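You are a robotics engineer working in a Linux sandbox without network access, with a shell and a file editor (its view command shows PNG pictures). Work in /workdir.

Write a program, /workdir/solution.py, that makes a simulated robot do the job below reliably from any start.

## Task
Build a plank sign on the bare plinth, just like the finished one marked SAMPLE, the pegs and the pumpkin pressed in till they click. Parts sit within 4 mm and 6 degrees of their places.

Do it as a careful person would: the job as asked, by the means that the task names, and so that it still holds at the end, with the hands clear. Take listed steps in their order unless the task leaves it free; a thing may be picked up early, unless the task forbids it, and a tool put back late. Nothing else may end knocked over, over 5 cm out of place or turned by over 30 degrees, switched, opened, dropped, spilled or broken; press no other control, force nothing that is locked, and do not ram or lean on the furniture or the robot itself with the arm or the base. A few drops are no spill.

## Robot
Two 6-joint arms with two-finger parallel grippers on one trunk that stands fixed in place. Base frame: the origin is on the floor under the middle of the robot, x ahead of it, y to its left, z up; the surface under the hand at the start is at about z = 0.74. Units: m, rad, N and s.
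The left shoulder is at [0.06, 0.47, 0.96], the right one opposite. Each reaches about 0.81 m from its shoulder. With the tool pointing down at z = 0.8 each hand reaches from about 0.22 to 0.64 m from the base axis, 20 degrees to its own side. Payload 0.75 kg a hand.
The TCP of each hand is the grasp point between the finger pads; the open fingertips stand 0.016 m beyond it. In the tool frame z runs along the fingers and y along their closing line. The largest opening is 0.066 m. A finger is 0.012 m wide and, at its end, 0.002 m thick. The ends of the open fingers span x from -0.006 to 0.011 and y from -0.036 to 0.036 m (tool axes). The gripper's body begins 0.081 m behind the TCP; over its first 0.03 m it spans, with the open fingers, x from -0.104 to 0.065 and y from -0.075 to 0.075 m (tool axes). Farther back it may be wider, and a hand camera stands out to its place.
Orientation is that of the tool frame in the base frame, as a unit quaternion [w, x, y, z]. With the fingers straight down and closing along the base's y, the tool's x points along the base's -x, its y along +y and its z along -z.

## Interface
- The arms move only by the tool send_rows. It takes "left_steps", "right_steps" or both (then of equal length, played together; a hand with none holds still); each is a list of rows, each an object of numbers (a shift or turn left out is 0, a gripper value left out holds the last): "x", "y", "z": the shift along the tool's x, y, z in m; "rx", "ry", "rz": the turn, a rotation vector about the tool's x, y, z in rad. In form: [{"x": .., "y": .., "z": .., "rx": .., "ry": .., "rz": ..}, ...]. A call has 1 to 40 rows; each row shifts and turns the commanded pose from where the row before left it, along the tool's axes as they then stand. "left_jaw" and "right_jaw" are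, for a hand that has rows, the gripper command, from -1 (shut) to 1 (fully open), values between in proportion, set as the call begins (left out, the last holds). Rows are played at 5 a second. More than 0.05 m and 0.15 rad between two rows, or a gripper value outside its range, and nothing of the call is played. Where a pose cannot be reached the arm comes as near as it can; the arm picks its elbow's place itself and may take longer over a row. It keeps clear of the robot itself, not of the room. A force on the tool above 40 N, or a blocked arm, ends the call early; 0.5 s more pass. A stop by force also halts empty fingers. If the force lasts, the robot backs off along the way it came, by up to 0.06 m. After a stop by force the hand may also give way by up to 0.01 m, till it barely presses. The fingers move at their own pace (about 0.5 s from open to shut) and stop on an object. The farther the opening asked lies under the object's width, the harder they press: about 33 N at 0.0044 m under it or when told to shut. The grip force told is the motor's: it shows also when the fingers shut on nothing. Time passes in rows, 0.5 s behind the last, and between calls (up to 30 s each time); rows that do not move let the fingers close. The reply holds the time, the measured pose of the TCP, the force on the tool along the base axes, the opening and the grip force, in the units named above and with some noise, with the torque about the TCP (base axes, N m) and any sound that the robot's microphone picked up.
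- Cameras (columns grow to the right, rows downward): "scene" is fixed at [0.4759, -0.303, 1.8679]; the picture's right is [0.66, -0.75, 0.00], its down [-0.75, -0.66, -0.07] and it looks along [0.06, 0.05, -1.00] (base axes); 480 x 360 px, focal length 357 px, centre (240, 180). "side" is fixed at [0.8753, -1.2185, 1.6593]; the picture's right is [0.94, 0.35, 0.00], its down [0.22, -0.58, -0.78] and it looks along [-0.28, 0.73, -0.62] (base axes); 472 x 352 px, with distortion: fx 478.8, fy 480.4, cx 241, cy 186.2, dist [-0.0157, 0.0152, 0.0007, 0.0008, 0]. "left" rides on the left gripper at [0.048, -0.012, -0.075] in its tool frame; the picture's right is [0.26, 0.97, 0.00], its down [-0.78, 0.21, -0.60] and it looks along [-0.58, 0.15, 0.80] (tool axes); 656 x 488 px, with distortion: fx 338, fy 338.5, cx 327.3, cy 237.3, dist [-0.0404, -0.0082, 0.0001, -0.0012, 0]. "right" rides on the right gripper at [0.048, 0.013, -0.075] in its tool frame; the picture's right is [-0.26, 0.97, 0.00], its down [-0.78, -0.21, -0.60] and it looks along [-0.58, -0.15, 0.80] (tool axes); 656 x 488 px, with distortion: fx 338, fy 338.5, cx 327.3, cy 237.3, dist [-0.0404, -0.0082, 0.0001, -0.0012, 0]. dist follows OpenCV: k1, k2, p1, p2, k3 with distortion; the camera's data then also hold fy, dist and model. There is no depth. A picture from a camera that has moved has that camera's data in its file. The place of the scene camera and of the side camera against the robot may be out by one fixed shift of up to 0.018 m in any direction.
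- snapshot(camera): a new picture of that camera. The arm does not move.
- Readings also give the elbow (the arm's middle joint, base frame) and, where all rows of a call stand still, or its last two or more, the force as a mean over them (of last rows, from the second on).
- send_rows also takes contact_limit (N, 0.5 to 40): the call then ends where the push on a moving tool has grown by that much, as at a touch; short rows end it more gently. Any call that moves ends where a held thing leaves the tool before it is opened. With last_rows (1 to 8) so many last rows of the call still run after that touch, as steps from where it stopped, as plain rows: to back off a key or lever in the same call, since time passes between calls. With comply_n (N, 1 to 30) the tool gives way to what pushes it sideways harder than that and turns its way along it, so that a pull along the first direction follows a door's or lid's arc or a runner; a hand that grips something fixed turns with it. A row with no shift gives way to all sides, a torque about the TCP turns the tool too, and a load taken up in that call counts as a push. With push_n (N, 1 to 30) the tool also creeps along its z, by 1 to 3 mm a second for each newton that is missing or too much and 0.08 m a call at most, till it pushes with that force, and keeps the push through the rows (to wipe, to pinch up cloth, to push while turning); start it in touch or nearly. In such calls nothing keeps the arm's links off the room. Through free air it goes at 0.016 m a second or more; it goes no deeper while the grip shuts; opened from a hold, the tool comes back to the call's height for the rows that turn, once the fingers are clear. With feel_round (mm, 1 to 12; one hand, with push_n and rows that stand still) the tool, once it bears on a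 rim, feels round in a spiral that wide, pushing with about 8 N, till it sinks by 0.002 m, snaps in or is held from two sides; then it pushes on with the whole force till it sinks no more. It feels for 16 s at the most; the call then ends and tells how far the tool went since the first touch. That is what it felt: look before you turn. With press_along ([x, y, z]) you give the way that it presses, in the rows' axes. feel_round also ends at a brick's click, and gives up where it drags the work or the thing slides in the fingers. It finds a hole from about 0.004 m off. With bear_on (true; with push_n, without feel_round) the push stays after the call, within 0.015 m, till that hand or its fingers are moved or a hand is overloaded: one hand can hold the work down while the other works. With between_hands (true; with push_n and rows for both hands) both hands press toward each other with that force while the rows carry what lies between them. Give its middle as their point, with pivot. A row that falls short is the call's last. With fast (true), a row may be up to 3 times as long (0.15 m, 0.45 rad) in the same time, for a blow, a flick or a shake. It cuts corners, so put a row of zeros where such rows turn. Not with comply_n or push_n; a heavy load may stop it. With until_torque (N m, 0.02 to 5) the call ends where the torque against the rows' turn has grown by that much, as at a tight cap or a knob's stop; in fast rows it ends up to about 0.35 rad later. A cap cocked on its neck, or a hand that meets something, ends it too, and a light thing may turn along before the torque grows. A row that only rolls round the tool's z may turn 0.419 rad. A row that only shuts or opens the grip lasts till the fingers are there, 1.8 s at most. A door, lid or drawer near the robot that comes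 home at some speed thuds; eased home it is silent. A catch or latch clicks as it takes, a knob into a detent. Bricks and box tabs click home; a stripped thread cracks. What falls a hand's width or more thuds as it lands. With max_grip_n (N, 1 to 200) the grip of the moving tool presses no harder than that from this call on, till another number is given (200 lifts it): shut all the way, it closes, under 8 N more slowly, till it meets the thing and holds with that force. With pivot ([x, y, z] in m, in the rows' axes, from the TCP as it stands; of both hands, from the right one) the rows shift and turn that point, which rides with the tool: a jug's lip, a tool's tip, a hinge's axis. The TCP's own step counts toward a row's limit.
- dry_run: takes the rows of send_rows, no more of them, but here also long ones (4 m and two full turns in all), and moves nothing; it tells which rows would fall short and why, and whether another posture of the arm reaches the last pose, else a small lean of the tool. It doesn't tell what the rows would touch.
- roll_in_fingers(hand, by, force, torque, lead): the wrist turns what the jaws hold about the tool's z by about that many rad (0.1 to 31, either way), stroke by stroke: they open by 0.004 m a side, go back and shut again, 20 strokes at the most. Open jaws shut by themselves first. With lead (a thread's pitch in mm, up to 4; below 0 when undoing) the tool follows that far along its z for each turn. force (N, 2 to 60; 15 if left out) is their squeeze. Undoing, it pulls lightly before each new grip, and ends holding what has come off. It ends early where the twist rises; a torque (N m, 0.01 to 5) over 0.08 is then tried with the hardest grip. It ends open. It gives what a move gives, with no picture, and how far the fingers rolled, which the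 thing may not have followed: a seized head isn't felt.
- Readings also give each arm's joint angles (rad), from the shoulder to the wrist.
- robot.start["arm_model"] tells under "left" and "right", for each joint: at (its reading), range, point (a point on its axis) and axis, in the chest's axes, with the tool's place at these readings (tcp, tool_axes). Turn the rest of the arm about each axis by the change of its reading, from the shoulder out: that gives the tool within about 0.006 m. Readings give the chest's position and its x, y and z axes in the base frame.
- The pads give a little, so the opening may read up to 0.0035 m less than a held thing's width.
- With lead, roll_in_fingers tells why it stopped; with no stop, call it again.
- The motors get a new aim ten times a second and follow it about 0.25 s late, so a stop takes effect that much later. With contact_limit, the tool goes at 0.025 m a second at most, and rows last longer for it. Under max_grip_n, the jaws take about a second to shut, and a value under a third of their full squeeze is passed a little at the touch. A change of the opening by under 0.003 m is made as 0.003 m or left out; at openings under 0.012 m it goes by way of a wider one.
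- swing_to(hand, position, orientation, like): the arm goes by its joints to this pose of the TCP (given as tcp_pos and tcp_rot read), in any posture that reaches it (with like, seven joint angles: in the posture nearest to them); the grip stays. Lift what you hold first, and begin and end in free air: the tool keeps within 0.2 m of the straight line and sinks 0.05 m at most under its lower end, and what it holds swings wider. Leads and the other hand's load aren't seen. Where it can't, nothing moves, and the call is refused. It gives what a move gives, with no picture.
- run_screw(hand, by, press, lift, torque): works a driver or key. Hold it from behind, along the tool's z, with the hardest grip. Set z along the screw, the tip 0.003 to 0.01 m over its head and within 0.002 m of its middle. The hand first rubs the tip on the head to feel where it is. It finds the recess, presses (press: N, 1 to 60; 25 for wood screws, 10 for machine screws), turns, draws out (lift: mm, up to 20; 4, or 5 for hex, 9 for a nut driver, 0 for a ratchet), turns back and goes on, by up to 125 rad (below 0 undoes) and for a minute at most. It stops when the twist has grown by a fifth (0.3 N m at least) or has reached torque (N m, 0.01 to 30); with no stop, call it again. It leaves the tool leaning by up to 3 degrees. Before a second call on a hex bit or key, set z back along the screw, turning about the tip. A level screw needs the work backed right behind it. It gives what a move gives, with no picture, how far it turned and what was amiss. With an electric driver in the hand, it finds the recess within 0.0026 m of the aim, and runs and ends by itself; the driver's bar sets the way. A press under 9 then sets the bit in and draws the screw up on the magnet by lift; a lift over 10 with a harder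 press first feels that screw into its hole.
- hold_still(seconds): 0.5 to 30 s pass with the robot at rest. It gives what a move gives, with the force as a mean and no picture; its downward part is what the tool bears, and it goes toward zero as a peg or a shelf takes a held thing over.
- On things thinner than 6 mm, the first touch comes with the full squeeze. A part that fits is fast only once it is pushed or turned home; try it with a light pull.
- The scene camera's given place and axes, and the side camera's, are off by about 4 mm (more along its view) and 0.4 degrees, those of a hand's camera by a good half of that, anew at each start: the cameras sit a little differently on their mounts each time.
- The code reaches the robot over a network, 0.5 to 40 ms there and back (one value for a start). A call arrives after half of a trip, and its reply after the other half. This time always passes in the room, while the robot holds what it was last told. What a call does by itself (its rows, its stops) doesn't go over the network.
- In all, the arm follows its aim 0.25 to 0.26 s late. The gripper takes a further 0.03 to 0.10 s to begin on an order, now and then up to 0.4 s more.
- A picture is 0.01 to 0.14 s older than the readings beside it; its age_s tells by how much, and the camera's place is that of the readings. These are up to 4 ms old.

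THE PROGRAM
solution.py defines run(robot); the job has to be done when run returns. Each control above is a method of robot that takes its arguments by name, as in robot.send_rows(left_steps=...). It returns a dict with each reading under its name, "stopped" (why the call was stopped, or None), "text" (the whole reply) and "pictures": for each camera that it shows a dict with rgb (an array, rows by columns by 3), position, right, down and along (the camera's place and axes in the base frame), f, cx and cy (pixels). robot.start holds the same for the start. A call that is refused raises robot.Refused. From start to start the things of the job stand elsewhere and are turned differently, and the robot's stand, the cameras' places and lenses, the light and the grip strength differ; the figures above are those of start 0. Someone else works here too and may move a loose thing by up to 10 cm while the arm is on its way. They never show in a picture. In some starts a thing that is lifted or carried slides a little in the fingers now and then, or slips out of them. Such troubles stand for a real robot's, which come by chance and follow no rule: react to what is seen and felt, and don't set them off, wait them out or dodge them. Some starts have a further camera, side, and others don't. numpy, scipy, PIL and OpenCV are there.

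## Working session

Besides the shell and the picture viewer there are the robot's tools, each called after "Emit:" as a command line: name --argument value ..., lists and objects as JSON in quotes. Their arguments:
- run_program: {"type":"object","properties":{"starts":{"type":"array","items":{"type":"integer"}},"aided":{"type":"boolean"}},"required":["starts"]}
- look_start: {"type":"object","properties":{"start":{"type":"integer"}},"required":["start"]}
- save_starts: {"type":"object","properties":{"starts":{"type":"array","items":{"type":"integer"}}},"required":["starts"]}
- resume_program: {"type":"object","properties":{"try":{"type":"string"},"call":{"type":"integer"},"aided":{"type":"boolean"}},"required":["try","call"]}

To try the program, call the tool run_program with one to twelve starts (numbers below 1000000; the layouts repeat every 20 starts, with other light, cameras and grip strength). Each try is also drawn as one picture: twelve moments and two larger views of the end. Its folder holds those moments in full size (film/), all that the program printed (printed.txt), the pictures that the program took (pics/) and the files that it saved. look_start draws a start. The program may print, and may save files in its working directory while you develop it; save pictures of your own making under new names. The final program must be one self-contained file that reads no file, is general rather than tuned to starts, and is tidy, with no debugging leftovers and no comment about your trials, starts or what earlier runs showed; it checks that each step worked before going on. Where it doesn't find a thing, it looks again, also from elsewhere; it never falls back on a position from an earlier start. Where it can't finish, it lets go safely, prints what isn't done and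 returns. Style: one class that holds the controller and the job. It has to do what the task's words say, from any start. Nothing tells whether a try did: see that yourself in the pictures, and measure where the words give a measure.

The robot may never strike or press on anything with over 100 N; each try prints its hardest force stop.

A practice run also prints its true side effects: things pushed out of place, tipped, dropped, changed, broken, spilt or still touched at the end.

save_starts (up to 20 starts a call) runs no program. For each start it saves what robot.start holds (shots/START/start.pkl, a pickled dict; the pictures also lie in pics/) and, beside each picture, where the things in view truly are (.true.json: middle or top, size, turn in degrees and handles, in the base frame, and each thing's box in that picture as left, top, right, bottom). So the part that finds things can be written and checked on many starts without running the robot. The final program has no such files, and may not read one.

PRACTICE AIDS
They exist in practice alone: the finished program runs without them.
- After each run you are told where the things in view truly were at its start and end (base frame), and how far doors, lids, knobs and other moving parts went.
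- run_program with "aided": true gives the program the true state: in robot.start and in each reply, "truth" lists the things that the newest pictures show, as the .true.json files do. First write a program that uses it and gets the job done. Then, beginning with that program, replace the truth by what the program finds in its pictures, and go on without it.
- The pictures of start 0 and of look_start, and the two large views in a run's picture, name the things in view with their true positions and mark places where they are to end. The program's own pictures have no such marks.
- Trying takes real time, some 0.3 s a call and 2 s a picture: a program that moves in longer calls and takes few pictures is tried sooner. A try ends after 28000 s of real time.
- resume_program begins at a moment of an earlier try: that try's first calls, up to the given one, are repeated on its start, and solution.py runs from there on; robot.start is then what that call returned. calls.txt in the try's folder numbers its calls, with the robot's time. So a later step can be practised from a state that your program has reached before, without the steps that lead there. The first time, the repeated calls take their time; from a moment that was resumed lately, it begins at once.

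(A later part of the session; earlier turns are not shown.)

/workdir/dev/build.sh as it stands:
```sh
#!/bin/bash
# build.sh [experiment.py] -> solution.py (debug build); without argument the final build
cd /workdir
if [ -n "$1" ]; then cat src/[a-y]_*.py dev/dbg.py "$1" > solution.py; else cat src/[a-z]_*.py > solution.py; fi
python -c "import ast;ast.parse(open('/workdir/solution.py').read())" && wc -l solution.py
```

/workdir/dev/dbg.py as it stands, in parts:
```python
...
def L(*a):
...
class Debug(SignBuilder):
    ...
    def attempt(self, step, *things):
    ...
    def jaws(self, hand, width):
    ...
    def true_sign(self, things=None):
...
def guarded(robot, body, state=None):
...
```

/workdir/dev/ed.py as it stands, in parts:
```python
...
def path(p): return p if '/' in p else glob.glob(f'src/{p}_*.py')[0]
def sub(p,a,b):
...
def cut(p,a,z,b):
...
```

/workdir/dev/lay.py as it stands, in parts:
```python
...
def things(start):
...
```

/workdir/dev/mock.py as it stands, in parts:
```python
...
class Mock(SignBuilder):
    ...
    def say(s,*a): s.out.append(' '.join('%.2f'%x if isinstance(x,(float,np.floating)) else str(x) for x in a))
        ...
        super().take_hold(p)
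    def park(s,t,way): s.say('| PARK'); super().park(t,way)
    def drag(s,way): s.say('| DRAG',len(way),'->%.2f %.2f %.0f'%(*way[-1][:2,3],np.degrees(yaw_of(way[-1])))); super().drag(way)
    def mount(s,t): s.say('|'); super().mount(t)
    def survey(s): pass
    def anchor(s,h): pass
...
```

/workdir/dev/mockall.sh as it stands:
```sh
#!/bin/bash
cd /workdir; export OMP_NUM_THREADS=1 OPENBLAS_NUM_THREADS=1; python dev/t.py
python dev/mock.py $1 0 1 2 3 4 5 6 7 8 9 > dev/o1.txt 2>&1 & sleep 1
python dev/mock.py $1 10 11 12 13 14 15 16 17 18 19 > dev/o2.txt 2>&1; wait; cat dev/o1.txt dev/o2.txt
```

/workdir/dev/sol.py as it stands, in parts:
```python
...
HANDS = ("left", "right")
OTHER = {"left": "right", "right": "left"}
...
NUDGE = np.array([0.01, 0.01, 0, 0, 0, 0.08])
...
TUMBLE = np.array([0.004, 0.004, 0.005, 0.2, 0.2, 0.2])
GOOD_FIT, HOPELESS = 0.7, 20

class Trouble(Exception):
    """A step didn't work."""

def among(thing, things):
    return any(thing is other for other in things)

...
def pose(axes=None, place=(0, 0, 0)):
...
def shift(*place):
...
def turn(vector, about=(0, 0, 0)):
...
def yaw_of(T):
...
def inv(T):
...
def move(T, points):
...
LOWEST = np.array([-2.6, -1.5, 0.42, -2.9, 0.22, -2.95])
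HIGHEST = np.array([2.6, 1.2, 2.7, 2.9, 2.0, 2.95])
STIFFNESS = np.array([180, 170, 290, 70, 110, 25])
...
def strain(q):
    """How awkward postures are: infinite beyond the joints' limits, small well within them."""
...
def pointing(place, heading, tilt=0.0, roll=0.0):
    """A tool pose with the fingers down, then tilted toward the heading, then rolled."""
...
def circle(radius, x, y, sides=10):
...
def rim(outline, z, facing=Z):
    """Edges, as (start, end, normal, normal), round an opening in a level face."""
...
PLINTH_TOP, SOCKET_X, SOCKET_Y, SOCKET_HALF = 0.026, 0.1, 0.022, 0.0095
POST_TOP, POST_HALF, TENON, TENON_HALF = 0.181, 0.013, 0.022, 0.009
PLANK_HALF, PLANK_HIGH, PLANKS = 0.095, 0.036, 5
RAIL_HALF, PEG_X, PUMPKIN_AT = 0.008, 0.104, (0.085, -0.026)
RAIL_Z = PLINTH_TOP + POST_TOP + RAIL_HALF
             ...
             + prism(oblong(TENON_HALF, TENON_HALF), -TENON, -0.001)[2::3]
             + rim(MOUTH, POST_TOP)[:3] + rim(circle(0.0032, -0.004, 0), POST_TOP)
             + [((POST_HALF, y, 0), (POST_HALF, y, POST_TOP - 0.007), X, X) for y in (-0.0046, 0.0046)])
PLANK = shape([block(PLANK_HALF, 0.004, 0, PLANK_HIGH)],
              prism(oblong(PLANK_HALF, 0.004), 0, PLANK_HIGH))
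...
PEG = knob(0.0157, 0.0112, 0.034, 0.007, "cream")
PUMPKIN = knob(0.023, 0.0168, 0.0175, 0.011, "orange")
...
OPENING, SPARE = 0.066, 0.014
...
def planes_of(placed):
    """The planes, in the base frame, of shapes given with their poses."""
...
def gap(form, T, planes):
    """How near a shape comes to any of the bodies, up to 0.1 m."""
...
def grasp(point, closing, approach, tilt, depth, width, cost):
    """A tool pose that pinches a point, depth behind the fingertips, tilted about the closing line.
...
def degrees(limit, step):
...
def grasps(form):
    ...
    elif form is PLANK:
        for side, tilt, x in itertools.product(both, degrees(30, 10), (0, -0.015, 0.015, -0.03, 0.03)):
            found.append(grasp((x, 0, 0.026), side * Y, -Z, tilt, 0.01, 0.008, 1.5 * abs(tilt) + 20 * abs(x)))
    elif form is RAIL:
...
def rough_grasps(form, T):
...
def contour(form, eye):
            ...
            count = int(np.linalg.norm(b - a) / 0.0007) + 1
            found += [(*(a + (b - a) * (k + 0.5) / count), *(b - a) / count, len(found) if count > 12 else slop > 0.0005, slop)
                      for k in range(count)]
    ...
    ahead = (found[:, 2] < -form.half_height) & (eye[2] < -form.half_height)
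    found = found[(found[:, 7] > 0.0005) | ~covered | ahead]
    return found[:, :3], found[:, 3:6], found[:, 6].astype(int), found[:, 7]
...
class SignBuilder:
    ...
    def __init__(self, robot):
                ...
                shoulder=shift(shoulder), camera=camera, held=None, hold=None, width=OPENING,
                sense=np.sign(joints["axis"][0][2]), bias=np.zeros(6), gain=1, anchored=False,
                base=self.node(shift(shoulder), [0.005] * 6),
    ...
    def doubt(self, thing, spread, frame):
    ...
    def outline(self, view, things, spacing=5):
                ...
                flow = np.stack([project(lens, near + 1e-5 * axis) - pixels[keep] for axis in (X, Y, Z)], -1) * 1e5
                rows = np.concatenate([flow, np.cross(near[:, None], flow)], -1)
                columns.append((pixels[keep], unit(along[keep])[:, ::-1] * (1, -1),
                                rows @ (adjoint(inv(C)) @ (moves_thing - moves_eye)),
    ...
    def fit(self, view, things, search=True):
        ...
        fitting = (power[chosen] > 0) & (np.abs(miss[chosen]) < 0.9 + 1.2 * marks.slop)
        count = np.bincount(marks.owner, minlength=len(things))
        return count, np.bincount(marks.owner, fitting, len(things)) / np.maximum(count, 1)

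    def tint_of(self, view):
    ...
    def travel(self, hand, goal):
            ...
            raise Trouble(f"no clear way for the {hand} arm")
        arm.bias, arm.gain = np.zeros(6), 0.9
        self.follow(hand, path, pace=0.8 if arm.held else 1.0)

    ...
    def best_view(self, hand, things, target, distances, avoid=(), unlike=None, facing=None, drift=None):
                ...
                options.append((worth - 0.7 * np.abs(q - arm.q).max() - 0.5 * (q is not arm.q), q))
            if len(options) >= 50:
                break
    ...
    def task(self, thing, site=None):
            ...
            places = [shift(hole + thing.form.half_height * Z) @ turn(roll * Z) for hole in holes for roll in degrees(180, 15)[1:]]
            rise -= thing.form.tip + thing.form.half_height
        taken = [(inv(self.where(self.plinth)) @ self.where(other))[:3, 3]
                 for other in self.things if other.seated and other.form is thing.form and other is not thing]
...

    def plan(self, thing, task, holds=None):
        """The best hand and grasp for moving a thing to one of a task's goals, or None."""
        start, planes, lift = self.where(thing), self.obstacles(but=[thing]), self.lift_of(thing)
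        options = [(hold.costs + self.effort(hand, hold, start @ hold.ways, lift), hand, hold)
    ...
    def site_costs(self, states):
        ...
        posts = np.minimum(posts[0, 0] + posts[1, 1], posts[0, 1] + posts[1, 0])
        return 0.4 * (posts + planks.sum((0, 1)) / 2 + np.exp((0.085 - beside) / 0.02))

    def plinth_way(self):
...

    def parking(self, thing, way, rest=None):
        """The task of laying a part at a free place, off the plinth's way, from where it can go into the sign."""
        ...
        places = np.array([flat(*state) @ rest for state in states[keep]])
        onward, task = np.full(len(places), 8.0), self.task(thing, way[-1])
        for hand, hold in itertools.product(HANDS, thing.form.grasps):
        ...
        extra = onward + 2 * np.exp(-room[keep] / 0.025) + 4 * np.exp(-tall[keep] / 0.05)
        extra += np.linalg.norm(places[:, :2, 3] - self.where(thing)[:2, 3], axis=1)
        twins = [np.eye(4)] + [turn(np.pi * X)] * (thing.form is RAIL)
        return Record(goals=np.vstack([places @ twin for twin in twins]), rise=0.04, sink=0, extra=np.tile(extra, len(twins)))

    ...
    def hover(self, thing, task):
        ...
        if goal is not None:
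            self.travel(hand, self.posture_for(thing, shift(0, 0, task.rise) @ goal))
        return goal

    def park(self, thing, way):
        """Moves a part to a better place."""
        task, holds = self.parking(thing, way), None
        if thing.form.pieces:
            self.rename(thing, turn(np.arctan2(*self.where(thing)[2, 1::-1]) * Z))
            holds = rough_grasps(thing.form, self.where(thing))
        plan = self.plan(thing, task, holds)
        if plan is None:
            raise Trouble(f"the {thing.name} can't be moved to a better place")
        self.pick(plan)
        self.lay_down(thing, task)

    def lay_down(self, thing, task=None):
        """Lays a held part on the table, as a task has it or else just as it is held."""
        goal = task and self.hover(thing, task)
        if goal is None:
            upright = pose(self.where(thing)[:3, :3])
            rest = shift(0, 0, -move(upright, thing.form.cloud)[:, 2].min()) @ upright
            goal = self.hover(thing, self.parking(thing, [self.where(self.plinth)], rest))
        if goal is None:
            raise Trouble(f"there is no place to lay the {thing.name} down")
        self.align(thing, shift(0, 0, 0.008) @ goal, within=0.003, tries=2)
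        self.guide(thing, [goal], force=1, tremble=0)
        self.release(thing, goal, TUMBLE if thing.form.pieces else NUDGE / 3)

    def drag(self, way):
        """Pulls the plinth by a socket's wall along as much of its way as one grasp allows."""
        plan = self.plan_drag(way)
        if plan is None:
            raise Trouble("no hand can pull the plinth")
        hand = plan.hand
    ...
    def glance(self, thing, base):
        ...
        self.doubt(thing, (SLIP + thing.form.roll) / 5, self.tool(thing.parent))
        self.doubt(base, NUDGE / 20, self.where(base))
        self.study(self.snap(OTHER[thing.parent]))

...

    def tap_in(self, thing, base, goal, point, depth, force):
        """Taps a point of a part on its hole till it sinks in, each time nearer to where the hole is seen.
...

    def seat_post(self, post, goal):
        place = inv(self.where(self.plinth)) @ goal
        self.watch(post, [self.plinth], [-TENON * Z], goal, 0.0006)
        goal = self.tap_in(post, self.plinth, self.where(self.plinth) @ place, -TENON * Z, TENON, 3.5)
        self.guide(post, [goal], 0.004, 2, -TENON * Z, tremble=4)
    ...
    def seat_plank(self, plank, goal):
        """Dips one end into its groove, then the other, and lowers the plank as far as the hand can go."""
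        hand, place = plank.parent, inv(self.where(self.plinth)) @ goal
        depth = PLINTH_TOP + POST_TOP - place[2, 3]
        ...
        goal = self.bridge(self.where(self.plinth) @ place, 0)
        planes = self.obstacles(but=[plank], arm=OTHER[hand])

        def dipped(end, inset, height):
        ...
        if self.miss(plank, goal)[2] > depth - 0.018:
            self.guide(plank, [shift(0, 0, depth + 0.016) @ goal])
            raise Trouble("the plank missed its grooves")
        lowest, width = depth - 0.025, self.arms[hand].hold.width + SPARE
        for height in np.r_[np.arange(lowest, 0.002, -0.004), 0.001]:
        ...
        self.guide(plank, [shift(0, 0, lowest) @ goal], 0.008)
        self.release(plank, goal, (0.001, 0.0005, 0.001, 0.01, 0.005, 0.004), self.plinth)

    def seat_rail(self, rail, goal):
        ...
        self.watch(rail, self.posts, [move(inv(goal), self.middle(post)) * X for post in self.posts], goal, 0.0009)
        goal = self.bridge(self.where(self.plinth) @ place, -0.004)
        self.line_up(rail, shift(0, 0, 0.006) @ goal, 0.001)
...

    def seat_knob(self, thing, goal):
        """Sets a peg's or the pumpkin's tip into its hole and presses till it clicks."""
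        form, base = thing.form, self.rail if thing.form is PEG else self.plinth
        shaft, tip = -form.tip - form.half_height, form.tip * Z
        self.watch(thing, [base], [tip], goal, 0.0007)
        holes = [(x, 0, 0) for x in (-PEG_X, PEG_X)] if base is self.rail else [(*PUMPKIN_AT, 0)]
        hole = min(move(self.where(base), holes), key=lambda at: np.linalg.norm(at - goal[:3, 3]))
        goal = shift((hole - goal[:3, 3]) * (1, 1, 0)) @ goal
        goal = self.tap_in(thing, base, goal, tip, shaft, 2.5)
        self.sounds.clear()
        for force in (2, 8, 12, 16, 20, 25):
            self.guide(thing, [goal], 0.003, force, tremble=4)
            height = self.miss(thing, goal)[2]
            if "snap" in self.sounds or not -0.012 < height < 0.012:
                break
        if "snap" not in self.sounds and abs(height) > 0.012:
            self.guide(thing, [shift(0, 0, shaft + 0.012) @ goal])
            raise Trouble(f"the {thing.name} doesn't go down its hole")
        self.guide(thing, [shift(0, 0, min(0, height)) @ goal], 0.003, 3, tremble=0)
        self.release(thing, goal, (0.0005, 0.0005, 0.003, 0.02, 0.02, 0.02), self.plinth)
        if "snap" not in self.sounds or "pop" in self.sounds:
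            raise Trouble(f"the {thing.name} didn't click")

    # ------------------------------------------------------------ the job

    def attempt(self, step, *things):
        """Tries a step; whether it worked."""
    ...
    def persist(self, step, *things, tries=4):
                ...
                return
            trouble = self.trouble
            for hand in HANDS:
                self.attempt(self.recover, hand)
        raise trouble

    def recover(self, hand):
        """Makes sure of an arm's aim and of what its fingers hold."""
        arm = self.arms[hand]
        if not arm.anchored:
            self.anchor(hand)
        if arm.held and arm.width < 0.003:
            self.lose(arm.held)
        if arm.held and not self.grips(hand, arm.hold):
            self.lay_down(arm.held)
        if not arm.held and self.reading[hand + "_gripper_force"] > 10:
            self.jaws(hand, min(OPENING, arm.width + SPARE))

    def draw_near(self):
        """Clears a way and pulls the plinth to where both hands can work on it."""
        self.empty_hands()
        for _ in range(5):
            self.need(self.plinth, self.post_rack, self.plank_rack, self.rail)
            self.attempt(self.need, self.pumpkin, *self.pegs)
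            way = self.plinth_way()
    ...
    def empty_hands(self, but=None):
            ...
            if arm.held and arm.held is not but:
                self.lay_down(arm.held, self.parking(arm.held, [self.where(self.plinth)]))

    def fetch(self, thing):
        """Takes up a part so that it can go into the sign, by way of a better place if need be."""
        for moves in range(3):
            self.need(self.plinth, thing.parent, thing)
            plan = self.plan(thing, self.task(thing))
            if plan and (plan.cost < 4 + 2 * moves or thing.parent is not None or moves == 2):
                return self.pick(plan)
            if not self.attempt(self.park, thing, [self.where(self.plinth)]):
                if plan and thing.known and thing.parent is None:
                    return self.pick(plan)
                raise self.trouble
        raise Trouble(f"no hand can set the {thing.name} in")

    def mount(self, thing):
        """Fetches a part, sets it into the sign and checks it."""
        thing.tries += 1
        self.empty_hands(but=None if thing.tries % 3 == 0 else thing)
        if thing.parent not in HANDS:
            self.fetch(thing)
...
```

```bash
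cd /workdir/dev; cat ed.py; python - <<'E'
from ed import *
cut('i','    def tap_in(self','    def seat_post(self','''    def tap(self, thing, top, point):
        """Comes down with a point of a held part on where its hole should be, and follows it as it sinks."""
        def sunk():
            return -self.miss(thing, top, point)[2]

        if thing.form.pieces:
            self.guide(thing, [shift(0, 0, 0.005) @ top, shift(0, 0, -0.006) @ top], 0.002, tremble=0)
            if sunk() > 0.003:
                self.guide(thing, [shift(0, 0, -0.012) @ top], 0.002, tremble=0)
        else:
            self.guide(thing, [shift(0, 0, 0.005) @ top, top], 0.002, tremble=0)
            self.guide(thing, [top], 0.002, 3.5, point, tremble=0)
            if 0.0015 < sunk() < 0.004:
                self.guide(thing, [shift(0, 0, -0.002) @ self.where(thing)], 0.002, 3.5, point, tremble=4)

    def tap_in(self, thing, base, goal, point, depth, enough):
        """Taps a point of a part on its hole till it sinks deep enough, each time nearer to where the hole is seen.

        If that doesn't find the hole, the taps spread round it. Returns the goal where it went in.
        """
        aim, place = np.zeros(3), inv(self.where(base)) @ goal
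        self.align(thing, shift(0, 0, depth + 0.008) @ goal, point, within=0.0015, tries=2)
        for count in range(14):
            self.tap(thing, shift(aim + depth * Z) @ goal, point)
            self.glance(thing, base)
            goal = self.where(base) @ place
            miss = self.miss(thing, goal, point)
            if miss[2] < depth - enough:
                return shift(miss * (0.7, 0.7, 0)) @ goal
            spread = 0.0009 * np.sqrt(max(0, count - 1)) * np.array([np.cos(2.4 * count), np.sin(2.4 * count), 0])
            aim = np.clip(aim - 0.4 * (miss - spread) * (1, 1, 0), -0.005, 0.005)
        raise Trouble(f"the {thing.name} doesn't find its hole")

''')
sub('i','-TENON * Z, TENON, 3.5)','-TENON * Z, TENON, 0.004)')
cut('i','    def seat_knob(self',None,'''    def seat_knob(self, thing, goal):
        """Leads a peg's or the pumpkin's tip through each hole on its way, and presses till it clicks."""
        shaft, tip = -thing.form.tip - thing.form.half_height, thing.form.tip * Z
        holes = [(self.plinth, (*PUMPKIN_AT, PLINTH_TOP), shaft)]
        if thing.form is PEG:
            post = min(self.posts, key=lambda post: np.linalg.norm(self.middle(post) - goal[:3, 3]))
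            end = np.sign(move(inv(self.where(self.rail)), goal[:3, 3])[0])
            holes = [(self.rail, (end * PEG_X, 0, RAIL_HALF), shaft), (post, (POST_HOLE, 0, POST_TOP), shaft - 2 * RAIL_HALF)]
        self.watch(thing, [base for base, _, _ in holes], [tip] * len(holes), goal, 0.0007)
        for base, hole, depth in holes:
            goal = shift((move(self.where(base), hole) - goal[:3, 3]) * (1, 1, 0)) @ goal
            goal = self.tap_in(thing, base, goal, tip, depth, 0.0075)
            self.doubt(holes[0][0], NUDGE / 4, self.where(holes[0][0]))
        self.sounds.clear()
        for force in (2, 10, 15, 20, 25):
            self.guide(thing, [goal], 0.003, force, tremble=4)
            height = self.miss(thing, goal)[2]
            if "snap" in self.sounds or abs(height) > 0.008:
                break
        if "snap" not in self.sounds:
            raise Trouble(f"the {thing.name} doesn't click")
        self.guide(thing, [shift(0, 0, min(0, height)) @ goal], 0.003, 3, tremble=0)
        self.release(thing, goal, (0.0005, 0.0005, 0.001, 0.01, 0.01, 0.02), self.plinth)
        if "pop" in self.sounds:
            raise Trouble(f"the {thing.name} came out again")
''') if False else None
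E
```

```text
import os; os.chdir('/workdir')
import glob
def path(p): return p if '/' in p else glob.glob(f'src/{p}_*.py')[0]
def sub(p,a,b):
    p=path(p); s=open(p).read(); assert a in s,(p,a); assert s.count(a)==1,(p,a,'many'); open(p,'w').write(s.replace(a,b))
def cut(p,a,z,b):
    "replace from the start of a up to the start of z (or the end) by b"
    p=path(p); s=open(p).read(); i=s.index(a); j=s.index(z,i+1) if z else len(s); open(p,'w').write(s[:i]+b+s[j:])
```

```bash
cd /workdir/dev; python - <<'E'
from ed import *
cut('i','    def seat_knob(self',None,'''    def seat_knob(self, thing, goal):
        """Leads a peg's or the pumpkin's tip through each hole on its way, and presses till it clicks."""
        shaft, tip = -thing.form.tip - thing.form.half_height, thing.form.tip * Z
        holes = [(self.plinth, (*PUMPKIN_AT, PLINTH_TOP), shaft)]
        if thing.form is PEG:
            post = min(self.posts, key=lambda post: np.linalg.norm(self.middle(post) - goal[:3, 3]))
            end = np.sign(move(inv(self.where(self.rail)), goal[:3, 3])[0])
            holes = [(self.rail, (end * PEG_X, 0, 0), shaft), (post, (POST_HOLE, 0, POST_TOP), shaft - 2 * RAIL_HALF)]
        self.watch(thing, [base for base, _, _ in holes], [tip] * len(holes), goal, 0.0007)
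        for base, hole, depth in holes:
            goal = shift((move(self.where(base), hole) - goal[:3, 3]) * (1, 1, 0)) @ goal
            goal = self.tap_in(thing, base, goal, tip, depth, 0.0075)
        self.sounds.clear()
        for force in (2, 10, 15, 20, 25):
            self.guide(thing, [goal], 0.003, force, tremble=4)
            height = self.miss(thing, goal)[2]
            if "snap" in self.sounds or abs(height) > 0.008:
                break
        if "snap" not in self.sounds:
            raise Trouble(f"the {thing.name} doesn't click")
        self.guide(thing, [shift(0, 0, min(0, height)) @ goal], 0.003, 3, tremble=0)
        self.release(thing, goal, (0.0005, 0.0005, 0.001, 0.01, 0.01, 0.02), self.plinth)
        if "pop" in self.sounds:
            raise Trouble(f"the {thing.name} came out again")
''')
sub('b','RAIL_HALF, PEG_X, PUMPKIN_AT = 0.008, 0.104, (0.085, -0.026)','RAIL_HALF, PEG_X, POST_HOLE, PUMPKIN_AT = 0.008, 0.104, -0.004, (0.085, -0.026)')
sub('b','rim(circle(0.0032, -0.004, 0), POST_TOP)','rim(circle(0.0032, POST_HOLE, 0), POST_TOP)')
sub('i','@ place, -0.004)','@ place, POST_HOLE)')
sub('i','''        self.doubt(base, NUDGE / 20, self.where(base))
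''','''        for other in [base] + [self.rail] * 2 * (thing.form is PEG):
            self.doubt(other, NUDGE / 20, self.where(other))
''')
sub('i','''            self.guide(plank, [shift(0, 0, depth + 0.016) @ goal])
''','')
cut('i','        lowest, width = depth - 0.025','        self.release(plank','''        self.guide(plank, [self.lowest(plank, goal, depth - 0.025)], 0.008)
''')
sub('i','''        planes = self.obstacles(but=[plank], arm=OTHER[hand])
''','')
sub('i','hand, place = plank.parent, inv(self.where(self.plinth)) @ goal','place = inv(self.where(self.plinth)) @ goal')
sub('i','''            self.travel(hand, self.posture_for(thing, shift(0, 0, task.rise) @ goal))
        return goal
''','''            self.travel(hand, self.posture_for(thing, shift(0, 0, task.rise) @ goal))
            self.arms[hand].free_at = self.tool(hand)[2, 3] - 0.005
        return goal

    def lowest(self, thing, goal, height):
        """The pose nearest to a goal to which the hand has room to lower a part from a height."""
        hand = thing.parent
        planes, width = self.obstacles(but=[thing], arm=OTHER[hand]), self.arms[hand].hold.width + SPARE
        for lower in np.r_[np.arange(height, 0.002, -0.003), 0]:
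            if self.room(hand, self.posture_for(thing, shift(0, 0, lower) @ goal), planes, width) < 0:
                break
            height = lower
        return shift(0, 0, height) @ goal
''')
cut('i','    def lay_down(self','    def drag(self','''    def lay_down(self, thing, task=None):
        """Lays a held part on the table, as a task has it or else in any way that the grasp allows."""
        def tasks():
            if task:
                yield task
            upright = pose(self.where(thing)[:3, :3])
            for rest in (None, shift(0, 0, -move(upright, thing.form.cloud)[:, 2].min()) @ upright):
                yield self.parking(thing, [self.where(self.plinth)], rest, sink=0.015)

        goal = next((goal for goal in (self.hover(thing, each) for each in tasks()) if goal is not None), None)
        if goal is None:
            raise Trouble(f"there is no place to lay the {thing.name} down")
        low = self.lowest(thing, goal, 0.015)
        self.align(thing, shift(0, 0, 0.008) @ low, within=0.003, tries=2)
        self.guide(thing, [low], force=1, tremble=0)
        self.release(thing, goal, TUMBLE if thing.form.pieces else NUDGE / 3)

''')
sub('h','def parking(self, thing, way, rest=None):','def parking(self, thing, way, rest=None, sink=0):')
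sub('h','rise=0.04, sink=0, extra','rise=0.04, sink=sink, extra')
sub('h','            rise -= thing.form.tip + thing.form.half_height\n','            rise += 0.02 * (thing.form is PUMPKIN) - thing.form.tip - thing.form.half_height\n')
sub('d','bias=np.zeros(6), gain=1, anchored=False,','bias=np.zeros(6), gain=1, anchored=False, free_at=0,')
sub('f','''        arm.bias, arm.gain = np.zeros(6), 0.9
''','''        arm.bias, arm.gain, arm.free_at = np.zeros(6), 0.9, 0
''')
cut('j','    def recover(self','    def draw_near(self','''    def recover(self, hand):
        """Makes sure of an arm's aim, draws its load out of the work and lays down what has slipped."""
        arm = self.arms[hand]
        if not arm.anchored:
            self.anchor(hand)
        if arm.held and arm.width < 0.003:
            self.attempt(self.lose, arm.held)
        if arm.held:
            slipped, below = not self.grips(hand, arm.hold), arm.free_at - self.tool(hand)[2, 3]
            arm.hold = Record(**{**vars(arm.hold), "width": arm.width + 0.002})
            if below > 0:
                self.steer(hand, [shift(0, 0, below + 0.005) @ self.tool(hand)], 0.003)
            if slipped:
                self.lay_down(arm.held)
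        elif self.reading[hand + "_gripper_force"] > 10:
            self.jaws(hand, min(OPENING, arm.width + SPARE))

''')
sub('j','self.lay_down(arm.held, self.parking(arm.held, [self.where(self.plinth)]))','self.lay_down(arm.held)')
sub('e','''                rows = np.concatenate([flow, np.cross(near[:, None], flow)], -1)
''','''                levers = np.where(slop[keep, None] > ROUGH, M[:3, 3], near)
                rows = np.concatenate([flow, np.cross(levers[:, None], flow)], -1)
''')
sub('e','''        count = np.bincount(marks.owner, minlength=len(things))
        return count, np.bincount(marks.owner, fitting, len(things)) / np.maximum(count, 1)
''','''        count, fitted, whole = (np.bincount(marks.owner, weights, len(things))
                                for weights in (None, fitting / (0.5 + marks.slop), 1 / (0.5 + marks.slop)))
        return count, fitted / np.maximum(whole, 1e-9)
''')
sub('c','if count > 12 else slop > 0.0005, slop)','if count > 12 else slop > ROUGH, slop)')
sub('c','found[(found[:, 7] > 0.0005)','found[(found[:, 7] > ROUGH)')
sub('a','GOOD_FIT, HOPELESS = 0.7, 20','GOOD_FIT, HOPELESS, ROUGH = 0.7, 20, 0.0005')
sub('f','if len(options) >= 50:','if len(options) >= (50 if drift is None else 110):')
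E
grep -n "tap_in\|def guide" mock.py dbg.py
```

```text
mock.py:54:    def guide(s,t,poses,step=.004,force=0,point=0*Z,tremble=8): super().guide(t,[shift(0,0,-.005*(force in(2.5,3.5)))@T for T in poses],step,force,point,tremble)
dbg.py:90:    def guide(self, thing, poses, step=0.004, force=0, point=(0, 0, 0), **k):
```

```bash
cd /workdir/dev; python - <<'E'
from ed import *
cut('h','        onward, task = np.full(len(places), 8.0)','        extra += np.linalg.norm','''        extra = self.onward(thing, places, way[-1]) + 2 * np.exp(-room[keep] / 0.025) + 4 * np.exp(-tall[keep] / 0.05)
''')
sub('h','''    def parking(self,''','''    def onward(self, thing, places, site):
        """What it would take to set a part in from each of some like places, with the plinth at a site."""
        costs, task, options = np.full(len(places), BLOCKED), self.task(thing, site), []
        planes = self.obstacles(but=self.loose() + [thing, self.plinth])
        for hand, hold in itertools.product(HANDS, thing.form.grasps):
            ways = [T for T in [hold.T, turn(np.pi * Z) @ hold.T][:1 + bool(thing.form.pieces)] if (places[0] @ T)[2, 2] < -0.6]
            give = self.giving(hand, hold, task).min() if ways else np.inf
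            if give < 4:
                takes = hold.costs.min() + np.min([self.effort(hand, hold, places @ T, self.lift_of(thing)) for T in ways], 0)
                options.append((give, takes, hand, hold))
        for give, takes, hand, hold in sorted(options, key=lambda option: option[0] + option[1].min()):
            if (give + takes < np.minimum(costs, costs.min() + 2) - 0.3).any():
                costs = np.minimum(costs, takes + self.choose_goal(hand, thing, hold, task, planes, 4)[0])
        return costs

    def parking(self,''')
sub('a','GOOD_FIT, HOPELESS, ROUGH = 0.7, 20, 0.0005','GOOD_FIT, ROUGH, BLOCKED, HOPELESS = 0.7, 0.0005, 8.0, 20')
sub('a','''def among(thing''','''class Blocked(Trouble):
    """A step can't work as things stand."""


def among(thing''')
sub('j','''            trouble = self.trouble
            for hand in HANDS:
                self.attempt(self.recover, hand)
        raise trouble
''','''            trouble = self.trouble
            for hand in HANDS:
                self.attempt(self.recover, hand)
            if isinstance(trouble, Blocked):
                break
        raise trouble
''')
cut('i','    def park(self','    def lay_down(self','''    def park(self, thing, way, limit=HOPELESS):
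        """Moves a part to a better place, if there is one from which it goes on at less than a cost."""
        task, holds = self.parking(thing, way), None
        if thing.form.pieces:
            self.rename(thing, turn(np.arctan2(*self.where(thing)[2, 1::-1]) * Z))
            holds = rough_grasps(thing.form, self.where(thing))
        task.extra[task.extra > limit] = np.inf
        plan = self.plan(thing, task, holds)
        if plan is None:
            raise Blocked(f"the {thing.name} can't be moved to a better place")
        self.pick(plan)
        self.lay_down(thing, task)

''')
cut('j','    def fetch(self','    def mount(self','''    def fetch(self, thing):
        """Takes up a part so that it can go into the sign, by way of a better place if need be."""
        for moves in range(3):
            self.need(self.plinth, thing.parent, thing)
            plan = self.plan(thing, self.task(thing))
            if plan and (plan.cost < 4 + 2 * moves or thing.parent is not None or moves == 2):
                return self.pick(plan)
            if thing.parent is not None:
                break
            try:
                self.park(thing, [self.where(self.plinth)], min(BLOCKED, plan.cost + 1) if plan else BLOCKED)
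            except Blocked:
                if plan is None:
                    raise
                return self.pick(self.plan(thing, self.task(thing)) or plan)
        raise Blocked(f"no hand can set the {thing.name} in")

''')
p='/workdir/dev/mock.py'
sub(p,"    def park(s,t,way): s.say('| PARK'); super().park(t,way)","    def park(s,t,*a): s.say('| PARK'); super().park(t,*a); s.say('->%.2f,%.2f'%tuple(s.where(t)[:2,3]))\n    def overview(s): pass\n    def search(s,t,v): t.known=True; s.say('!!SEARCH',t.name)")
E
cat > x4.py <<'E'

FILM = False
def body(b):
    b.survey(); b.persist(b.draw_near)
    for thing in b.order_posts() + [b.rail] + b.pegs + [b.pumpkin]:
        b.attempt(lambda: b.persist(b.mount, thing, tries=3))
    b.true_sign()
def run(robot):
    guarded(robot, body)
E
cd ..; python dev/t.py; export OMP_NUM_THREADS=1; timeout 500 python dev/mock.py 0 18 > dev/o1.txt 2>&1 & timeout 500 python dev/mock.py 0 10 > dev/o2.txt 2>&1; wait; cat dev/o1.txt dev/o2.txt
```

```text
18 FAIL no hand can set the plank in @attempt><lambda>>persist>attempt>mount>fetch cpu 32 sim 164 snaps 14 | DRAG 12 ->0.28 0.03 -85 plih r c0.0 t10 | | PARK !! the pumpkin can't be moved to a better place | post r c1.1 t30 | post r c0.7 t45 | | PARK !! the pumpkin can't be moved to a better place | plak l c1.4 t0 SKEW-8 | !! no hand can set the plank in
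10 ok cpu 123 sim 690 snaps 59 | PARK | DRAG 30 ->0.27 0.05 90 | DRAG 6 ->0.27 0.02 93 | PARK | PARK | PARK !! no hand can set the pumpkin in | PARK   plak l c2.2 t0 SKEW20   plak l c1.2 t0 SKEW8
```

```bash
cd /workdir; cat dev/lay.py | head -20; cat > dev/k2.py <<'E'
from mock import *
lay=int(sys.argv[1]); b=Mock(lay,0); b.draw_near(); print(' '.join(b.out))
print('rack',b.where(b.plank_rack)[:2,3],np.degrees(yaw_of(b.where(b.plank_rack))), 'shoulder', b.arms['left'].shoulder[:3,3])
for pl in b.planks:
    t=b.task(pl); W=b.where(pl); planes=b.obstacles(but=[pl]); own=planes_of([(PLANK,W)]); res=[]
    for hand in HANDS:
        for h in PLANK.grasps:
            tk=h.costs+b.effort(hand,h,W@h.ways,.04); g=b.giving(hand,h,t).min(); k=tk.argmin()
            if np.isfinite(tk[k]): res.append((round(tk[k],1),round(g,1),hand[0],int(np.degrees(np.arcsin(h.T[0,2]))),int(h.T[1,1]),k*4-32,b.fits_in(hand,h,W@h.ways[k],.04,planes,own)))
    print(np.round(W[:2,3],3),[tuple(map(str,r)) for r in sorted(res)[:4]], len(res), sum(np.isfinite(r[1]) for r in res))
E
OMP_NUM_THREADS=1 python dev/k2.py 18 | tr -d "'" & V=1 OMP_NUM_THREADS=1 timeout 200 python dev/mock.py 0 10; wait
```

```text
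import json,numpy as np,cv2,sys
def things(start):
    T={}
    for c in('scene','left','right','side'):
        try: L=json.load(open(f'shots/{start}/pics/000_{c}.true.json'))['things']
        except FileNotFoundError: continue
        for t in L: T[(t['name'],tuple(t['centre']))]=t
    return list(T.values())
if __name__=='__main__':
    ims=[]
    S=270
    for s in range(20):
        im=np.full((int(.85*S),int(1.35*S),3),255,np.uint8)
        px=lambda p:(int((.62-p[1])*S),int((.95-p[0])*S))
        for y in(.47,-.47):
            for r in(.56,.72): cv2.circle(im,px((.06,y)),int(r*S),(200,200,200),1)
        cv2.line(im,px((.2,1)),px((.2,-1)),(0,0,0),1)
        for t in things(s):
            n=t['name']; c=np.array(t['centre'][:2]); a=np.radians(t['yaw']); R=np.array([[np.cos(a),-np.sin(a)],[np.sin(a),np.cos(a)]])
            sz={'bare sign plinth':(.27,.1,(0,0,200)),'post and peg rack':(.2,.16,(0,150,200)),'plank rack':(.21,.24,(0,150,200)),'sign cap rail':(.25,.032,(200,0,0)),'grooved post':(.026,.026,(0,0,0))}.get(n)
| DRAG 12 ->0.28 0.03 -85   plih r c0.0 t10
rack [0.56  0.138] -113.0 shoulder [0.06 0.47 0.96]
[0.56  0.138] [(1.2, 0.6, l, 0, -1, 8, True), (1.3, 0.2, l, 0, 1, -8, True), (1.4, 0.1, l, 10, 1, -8, True), (1.4, 0.4, l, 10, -1, 8, True)] 70 49
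[0.656 0.097] [(4.1, 0.4, l, 10, -1, 32, False), (4.2, 0.1, l, 10, 1, -32, False), (4.3, 0.0, l, 10, 1, -32, False), (4.3, 0.0, l, 20, 1, -32, False)] 40 40
[0.464 0.179] [(0.1, 0.2, l, 0, 1, 0, True), (0.1, 0.6, l, 0, -1, 0, True), (0.4, 0.1, l, 0, 1, 0, True), (0.4, 0.1, l, 10, 1, 0, True)] 70 49
[0.608 0.118] [(2.3, 0.6, l, 0, -1, 24, True), (2.4, 0.2, l, 0, 1, -24, True), (2.5, 0.1, l, 10, 1, -20, True), (2.5, 0.4, l, 10, -1, 20, True)] 70 49
[0.512 0.158] [(0.4, 0.2, l, 0, 1, 0, True), (0.4, 0.6, l, 0, -1, 0, True), (0.6, 0.1, l, 10, 1, 0, True), (0.6, 0.4, l, 10, -1, 0, True)] 70 48
10 ok cpu 118 sim 690 snaps 59 | PARK pumn r c2.6 t54 ->0.30,-0.42 | DRAG 30 ->0.27 0.05 90 plih r c0.0 t10 | DRAG 6 ->0.27 0.02 93 plih l c0.0 t0 | | PARK pumn r c2.2 t54 ->0.30,-0.42 | PARK pumn r c2.2 t54 ->0.30,-0.42 | PARK pumn r c2.2 t54 ->0.30,-0.42 !! no hand can set the pumpkin in | post r c0.9 t30 | post r c0.6 t0 | | PARK pumn r c3.1 t54 ->0.48,-0.15 pumn r c1.8 t40 | plak l c0.5 t0 | plak l c2.2 t0 SKEW20 | plak l c0.3 t0 | plak l c1.2 t0 SKEW8 | plak l c0.3 t0 | rail r c0.5 t15 | pegg r c1.3 t60 | pegg r c2.3 t80 cl10
```

```bash
cd /workdir; cat > dev/k3.py <<'E'
from mock import *
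b=Mock(18,0); pl=b.planks[1]; W=b.where(pl); hand='left'
for h in PLANK.grasps:
    tk=h.costs+b.effort(hand,h,W@h.ways,.04); k=tk.argmin()
    if tk[k]<4.35:
        T=W@h.ways[k]; out=[]
        for U,w in((T,.022),(T@h.back,.022),(shift(0,0,.04)@T,.008)):
            q=b.solve(hand,U); L=b.limbs(hand,q,w)
            out.append([(t.name[:7],i,round(float(g)*1e3)) for t in b.present(but=[pl]) for i in range(4) for g in [gap(*L[i],planes_of(b.placed([t])))] if g<(.002,.002,.007,.012)[i]])
        print(round(tk[k],1),k*4-32,np.round(b.solve(hand,T),2),out)
E
python dev/k3.py; python - <<'E'
import sys; sys.path.insert(0,'/workdir/dev')
from lay import things
import numpy as np
for s in range(20):
    T=things(s); o=[t for t in T if 'orange plank' in t['name']][0]; c=np.array(o['centre'][:2])-(.06,.47)
    print(s, o['centre'][:2], o['yaw'], 'r %.3f'%np.hypot(*c), 'off %.0f'%(np.degrees(np.arctan2(c[1],c[0]))-o['yaw']-90))
E
```

```text
4.3 -32 [-0.49  1.14  0.75 -0.39  0.68  1.61] [[('plank r', 1, 1), ('plank', 1, -2)], [], []]
4.2 -32 [-0.54  1.15  0.71 -0.11  0.71  1.44] [[('plank r', 1, 2), ('plank', 1, -1)], [], []]
4.3 -32 [-0.52  1.13  0.74 -0.13  0.7   1.48] [[('plank r', 1, 2), ('plank', 1, -1)], [], []]
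4.3 32 [-0.58  1.17  0.66  0.14  0.77 -1.83] [[('plank', 0, 1)], [], []]
4.3 32 [-0.56  1.15  0.7   0.12  0.75 -1.79] [[('plank', 0, 1)], [], []]
4.1 32 [-0.53  1.14  0.72 -0.12  0.7  -1.68] [[('plank r', 0, 2), ('plank', 0, -3)], [], []]
4.3 32 [-0.51  1.13  0.75 -0.14  0.69 -1.64] [[('plank r', 0, 2), ('plank', 0, -3)], [], []]
4.3 32 [-0.48  1.14  0.75 -0.4   0.68 -1.51] [[('plank r', 0, 2), ('plank', 2, 4), ('plank', 0, -3)], [], []]
0 [0.538, 0.073] -116.0 r 0.621 off -14
1 [0.579, 0.265] -88.0 r 0.558 off -24
2 [0.607, 0.398] -77.0 r 0.552 off -20
3 [0.606, 0.133] -85.0 r 0.642 off -37
4 [0.628, 0.26] -76.0 r 0.606 off -34
5 [0.601, 0.22] -89.0 r 0.596 off -26
6 [0.606, 0.219] -86.0 r 0.601 off -29
7 [0.558, 0.333] -77.0 r 0.517 off -28
8 [0.581, 0.267] -96.0 r 0.559 off -15
9 [0.64, 0.258] -76.0 r 0.618 off -34
10 [0.559, 0.085] -95.0 r 0.630 off -33
11 [0.666, 0.164] -98.0 r 0.679 off -19
12 [0.547, 0.082] -92.0 r 0.623 off -37
13 [0.614, 0.323] -97.0 r 0.573 off -8
14 [0.596, 0.226] -97.0 r 0.589 off -17
15 [0.55, 0.121] -77.0 r 0.602 off -48
16 [0.727, 0.345] -100.0 r 0.679 off -1
17 [0.669, 0.245] -89.0 r 0.649 off -21
18 [0.655, 0.097] -113.0 r 0.702 off -9
19 [0.513, 0.313] -82.0 r 0.479 off -27
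```

```bash
cd /workdir/dev; python - <<'E'
from ed import *
sub('b','''        for side, tilt, x in itertools.product(both, degrees(30, 10), (0, -0.015, 0.015, -0.03, 0.03)):
            found.append(grasp((x, 0, 0.026), side * Y, -Z, tilt, 0.01, 0.008, 1.5 * abs(tilt) + 20 * abs(x)))''',
'''        for side, tilt, x, high in itertools.product(both, degrees(30, 10), (0, -0.015, 0.015, -0.03, 0.03), (0, 1)):
            found.append(grasp((x, 0, 0.026 + 0.004 * high), side * Y, -Z, tilt, 0.01 - 0.003 * high, 0.008,
                               1.5 * abs(tilt) + 20 * abs(x) + high))''')
cut('i','    def park(self','    def lay_down(self','''    def park(self, thing, way, limit=None):
        """Moves a part off the plinth's way, or to where it can go on from at less than a cost."""
        task, holds = self.parking(thing, way), None
        if thing.form.pieces:
            self.rename(thing, turn(np.arctan2(*self.where(thing)[2, 1::-1]) * Z))
            holds = rough_grasps(thing.form, self.where(thing))
        task.extra[task.extra > (limit or HOPELESS)] = np.inf
        for _ in range(8):
            plan = self.plan(thing, task, holds)
            if plan is None:
                break
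            if limit is None or self.plan(thing, self.task(thing), start=plan.poses[0]):
                self.pick(plan)
                return self.lay_down(thing, task)
            task.extra[np.abs(task.goals - plan.poses[0])[:, :3].max((1, 2)) < 0.05] = np.inf
            task.extra[np.linalg.norm((task.goals - plan.poses[0])[:, :3, 3], axis=1) < 0.07] += 0.5
        raise Blocked(f"the {thing.name} can't be moved to a better place")

''')
sub('h','def plan(self, thing, task, holds=None):','def plan(self, thing, task, holds=None, start=None):')
sub('h','start, planes, lift = self.where(thing), self.obstacles(but=[thing]), self.lift_of(thing)','start = self.where(thing) if start is None else start\n        planes, lift = self.obstacles(but=[thing]), self.lift_of(thing)')
E
cd ..; python dev/t.py; export OMP_NUM_THREADS=1 V=1; timeout 500 python dev/mock.py 0 18 > dev/o1.txt 2>&1 & timeout 500 python dev/mock.py 0 10 > dev/o2.txt 2>&1; wait; cat dev/o1.txt dev/o2.txt
```

```text
18 KNOBS cpu 80 sim 442 snaps 47 | DRAG 12 ->0.28 0.03 -85 plih r c0.0 t10 | | PARK !! the pumpkin can't be moved to a better place | post r c1.1 t30 | post r c0.7 t45 | | PARK !! the pumpkin can't be moved to a better place | plak l c1.4 t0 SKEW-8 | plak l c5.3 t0 SKEW-32 | plak l c0.3 t0 | plak l c2.5 t0 SKEW-24 | plak l c0.6 t0 | rail r c0.6 t30 | pegg r c2.5 t50 cl-10 | pegg r c1.2 t40 | | PARK !! the pumpkin can't be moved to a better place
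10 ok cpu 110 sim 625 snaps 56 | PARK pumn r c2.6 t54 ->0.30,-0.42 | DRAG 30 ->0.27 0.05 90 plih r c0.0 t10 | DRAG 6 ->0.27 0.02 93 plih l c0.0 t0 | | PARK pumn r c2.3 t54 ->0.30,-0.51 pumn r c2.4 t50 cl10 | post r c0.9 t30 | post r c0.6 t0 | plak l c0.5 t0 | plak l c2.2 t0 SKEW20 | plak l c0.3 t0 | plak l c1.2 t0 SKEW8 | plak l c0.3 t0 | rail r c0.5 t15 | pegg r c1.3 t60 | pegg r c2.3 t80 cl10
```

```bash
cd /workdir; cat > dev/k4.py <<'E'
from mock import *
b=Mock(int(sys.argv[1]),int(sys.argv[2])); b.draw_near(); th=b.pumpkin if len(sys.argv)<4 else b.pegs[int(sys.argv[3])]
W=b.where(th); print('at',np.round(W[:3,3],3),np.round(W[:3,2],2),'r',np.hypot(W[0,3]-.06,W[1,3]+.47),'rack',np.round(b.where(b.post_rack)[:2,3],3), 'hole', move(b.where(b.plinth),(*PUMPKIN_AT,0)))
t=b.parking(th,[b.where(b.plinth)]); print('extra',np.sort(t.extra)[[0,5,50]])
b.rename(th,turn(np.arctan2(*W[2,1::-1])*Z)); W=b.where(th); H=rough_grasps(th.form,W); planes=b.obstacles(but=[th]); own=planes_of([(th.form,W)])
res=[]
for hand in HANDS:
    for h in H:
        c=(h.costs+b.effort(hand,h,W@h.ways,.055))[0]
        if np.isfinite(c):
            T=W@h.ways[0]; g=b.giving(hand,h,t).min(); L=b.limbs(hand,b.solve(hand,T),min(OPENING,h.width+SPARE))
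            res.append((round(c,1),round(g,1),hand[0],round(np.degrees(np.arccos(-T[2,2]))),b.fits_in(hand,h,T,.055,planes,own),[(x.name[:7],i,round(float(gg)*1e3)) for x in b.present(but=[th]) for i in range(4) for gg in [gap(*L[i],planes_of(b.placed([x])))] if gg<(.002,.002,.007,.012)[i]]))
print(len(res),sum(r[4] for r in res))
for r in sorted(res,key=lambda r:(not r[4],len(r[5]),r[0]))[:8]: print(*r)
E
python dev/k4.py 18 0 & python dev/k4.py 7 0 > dev/o2.txt; wait; cat dev/o2.txt
```

```text
at [ 0.678 -0.566  0.762] [-0.19  0.98  0.1 ] r 0.6256576962774286 rack [ 0.532 -0.517] hole [ 0.264 -0.058  0.74 ]
extra [1.671 1.76  1.952]
133 0
3.2 1.9 r 15 False [('post', 2, -11), ('post', 3, -7)]
3.3 1.9 r 15 False [('post', 2, -12), ('post', 3, -10)]
3.5 1.9 r 15 False [('post', 2, -12), ('post', 3, -8)]
3.6 1.9 r 15 False [('post', 2, -12), ('post', 3, -10)]
3.9 1.9 r 15 False [('post', 2, -11), ('post', 3, -8)]
2.9 1.9 r 15 False [('post ra', 1, 1), ('post', 2, -12), ('post', 3, -11)]
3.4 2.1 r 40 False [('post ra', 0, -6), ('post', 0, -2), ('post', 2, -9)]
3.4 2.1 r 46 False [('post ra', 0, -7), ('post', 0, -2), ('post', 2, -9)]
at [ 0.681 -0.074  0.762] [ 0.16 -0.98  0.1 ] r 0.736251601584497 rack [ 0.368 -0.313] hole [0.43  0.008 0.74 ]
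extra [1.713 1.741 1.866]
1 0
5.5 2.3 r 54 False [('peg', 2, -1), ('post', 3, -7), ('post', 3, 1)]
```

```bash
cd /workdir/dev; python - <<'E'
from ed import *
sub('a','np.array([2.6, 1.2,','np.array([2.6, 1.23,')
sub('h','''        return 0.4 * (posts + planks.sum((0, 1)) / 2 + np.exp((0.085 - beside) / 0.02))
''','''        tools = sites @ np.array([pointing((*PUMPKIN_AT, 0.043), heading, 0.8) for heading in (1.2, 1.6, 2.0)])[:, None]
        front = np.min([strain(self.solve(hand, tools)) for hand in HANDS], 0)
        front += np.exp((0.24 - tools[..., 0, 3] + 0.13 * tools[..., 0, 2]) / 0.02)
        return 0.4 * (posts + planks.sum((0, 1)) / 2 + np.exp((0.085 - beside) / 0.02) + np.minimum(front.min(0), 3) / 1.5)
''')
E
cd ..; dev/build.sh dev/x4.py; (V=1 dev/mockall.sh 0 > dev/mo0.txt 2>&1 &) ; sleep 8
```

```text
2276 solution.py
```

Emit:
run_program --starts '[41,49]' --aided true

```text
start 41: the program ran to its end; ended at 109 s after 42 calls; force stops 0; side effects: none; picture: runs/036_start41/film.png
truly, at the start (base frame, m): bare sign plinth middle [0.584, -0.041, 0.753], turned -1.0 degrees; grooved post middle [0.421, -0.238, 0.856], turned -172.0 degrees; grooved post middle [0.434, -0.327, 0.856], turned -82.0 degrees; green plank middle [0.475, 0.261, 0.764], turned -88.0 degrees; orange plank middle [0.579, 0.265, 0.764], turned -88.0 degrees; white plank middle [0.371, 0.256, 0.764], turned -88.0 degrees; red plank middle [0.527, 0.263, 0.764], turned -88.0 degrees; yellow plank middle [0.423, 0.259, 0.764], turned -88.0 degrees; sign cap rail middle [0.364, 0.004, 0.748], turned -72.0 degrees; cream pumpkin peg middle [0.539, -0.467, 0.754], turned -149.0 degrees; cream pumpkin peg middle [0.305, -0.369, 0.774], turned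 99.0 degrees; orange wooden pumpkin middle [0.271, -0.313, 0.762], turned -38.0 degrees; post and peg rack middle [0.378, -0.289, 0.758], turned -82.0 degrees; plank rack middle [0.475, 0.261, 0.746], turned -88.0 degrees
truly, at the end (base frame, m): bare sign plinth middle [0.584, -0.041, 0.753], turned -1.0 degrees; grooved post middle [0.421, -0.238, 0.856], turned -172.0 degrees; grooved post middle [0.434, -0.327, 0.856], turned -82.0 degrees; green plank middle [0.475, 0.261, 0.764], turned -88.0 degrees; orange plank middle [0.579, 0.265, 0.764], turned -88.0 degrees; white plank middle [0.371, 0.256, 0.764], turned -88.0 degrees; red plank middle [0.527, 0.263, 0.764], turned -88.0 degrees; yellow plank middle [0.423, 0.259, 0.764], turned -88.0 degrees; sign cap rail middle [0.364, 0.004, 0.748], turned -72.0 degrees; cream pumpkin peg middle [0.539, -0.467, 0.754], turned -149.0 degrees; cream pumpkin peg middle [0.305, -0.369, 0.774], turned 99.0 degrees; orange wooden pumpkin middle [0.271, -0.313, 0.762], turned -38.0 degrees; finished sample sign middle [0.81, 0.278, 0.867], turned -107.0 degrees; plank rack middle [0.475, 0.261, 0.746], turned -88.0 degrees
<run_path>.Trouble: the sample is not where it should be
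['18:the sample is not where it should be', '26:the sample is not where it should be', '34:the sample is not where it should be', '42:the sample is not where it should be']
calls 42 sim 109 real 156 cpu 22

start 49: the program ran to its end; ended at 114 s after 42 calls; force stops 0; side effects: none; picture: runs/036_start49/film.png
truly, at the start (base frame, m): bare sign plinth middle [0.627, -0.101, 0.753], turned 91.0 degrees; grooved post middle [0.617, -0.313, 0.856], turned 178.0 degrees; grooved post middle [0.614, -0.403, 0.856], turned -92.0 degrees; green plank middle [0.539, 0.232, 0.764], turned -76.0 degrees; orange plank middle [0.64, 0.258, 0.764], turned -76.0 degrees; white plank middle [0.439, 0.207, 0.764], turned -76.0 degrees; red plank middle [0.59, 0.245, 0.764], turned -76.0 degrees; yellow plank middle [0.489, 0.22, 0.764], turned -76.0 degrees; sign cap rail middle [0.295, -0.19, 0.748], turned 74.0 degrees; cream pumpkin peg middle [0.389, -0.153, 0.754], turned -166.0 degrees; cream pumpkin peg middle [0.5, -0.458, 0.774], turned -56.0 degrees; orange wooden pumpkin middle [0.5, -0.207, 0.762], turned 48.0 degrees; plank rack middle [0.539, 0.232, 0.746], turned -76.0 degrees; post and peg rack middle [0.565, -0.356, 0.758], turned -92.0 degrees
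truly, at the end (base frame, m): bare sign plinth middle [0.627, -0.101, 0.753], turned 91.0 degrees; grooved post middle [0.617, -0.313, 0.856], turned 178.0 degrees; grooved post middle [0.614, -0.403, 0.856], turned -92.0 degrees; green plank middle [0.539, 0.232, 0.764], turned -76.0 degrees; orange plank middle [0.64, 0.258, 0.764], turned -76.0 degrees; white plank middle [0.439, 0.207, 0.764], turned -76.0 degrees; red plank middle [0.59, 0.245, 0.764], turned -76.0 degrees; yellow plank middle [0.489, 0.22, 0.764], turned -76.0 degrees; sign cap rail middle [0.295, -0.19, 0.748], turned 74.0 degrees; cream pumpkin peg middle [0.389, -0.153, 0.754], turned -166.0 degrees; cream pumpkin peg middle [0.5, -0.458, 0.774], turned -56.0 degrees; orange wooden pumpkin middle [0.5, -0.207, 0.762], turned 48.0 degrees; finished sample sign middle [0.881, 0.157, 0.867], turned -62.0 degrees; plank rack middle [0.539, 0.232, 0.746], turned -76.0 degrees
<run_path>.Trouble: the sample is not where it should be
['18:the sample is not where it should be', '26:the sample is not where it should be', '34:the sample is not where it should be', '42:the sample is not where it should be']
calls 42 sim 114 real 155 cpu 17
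```

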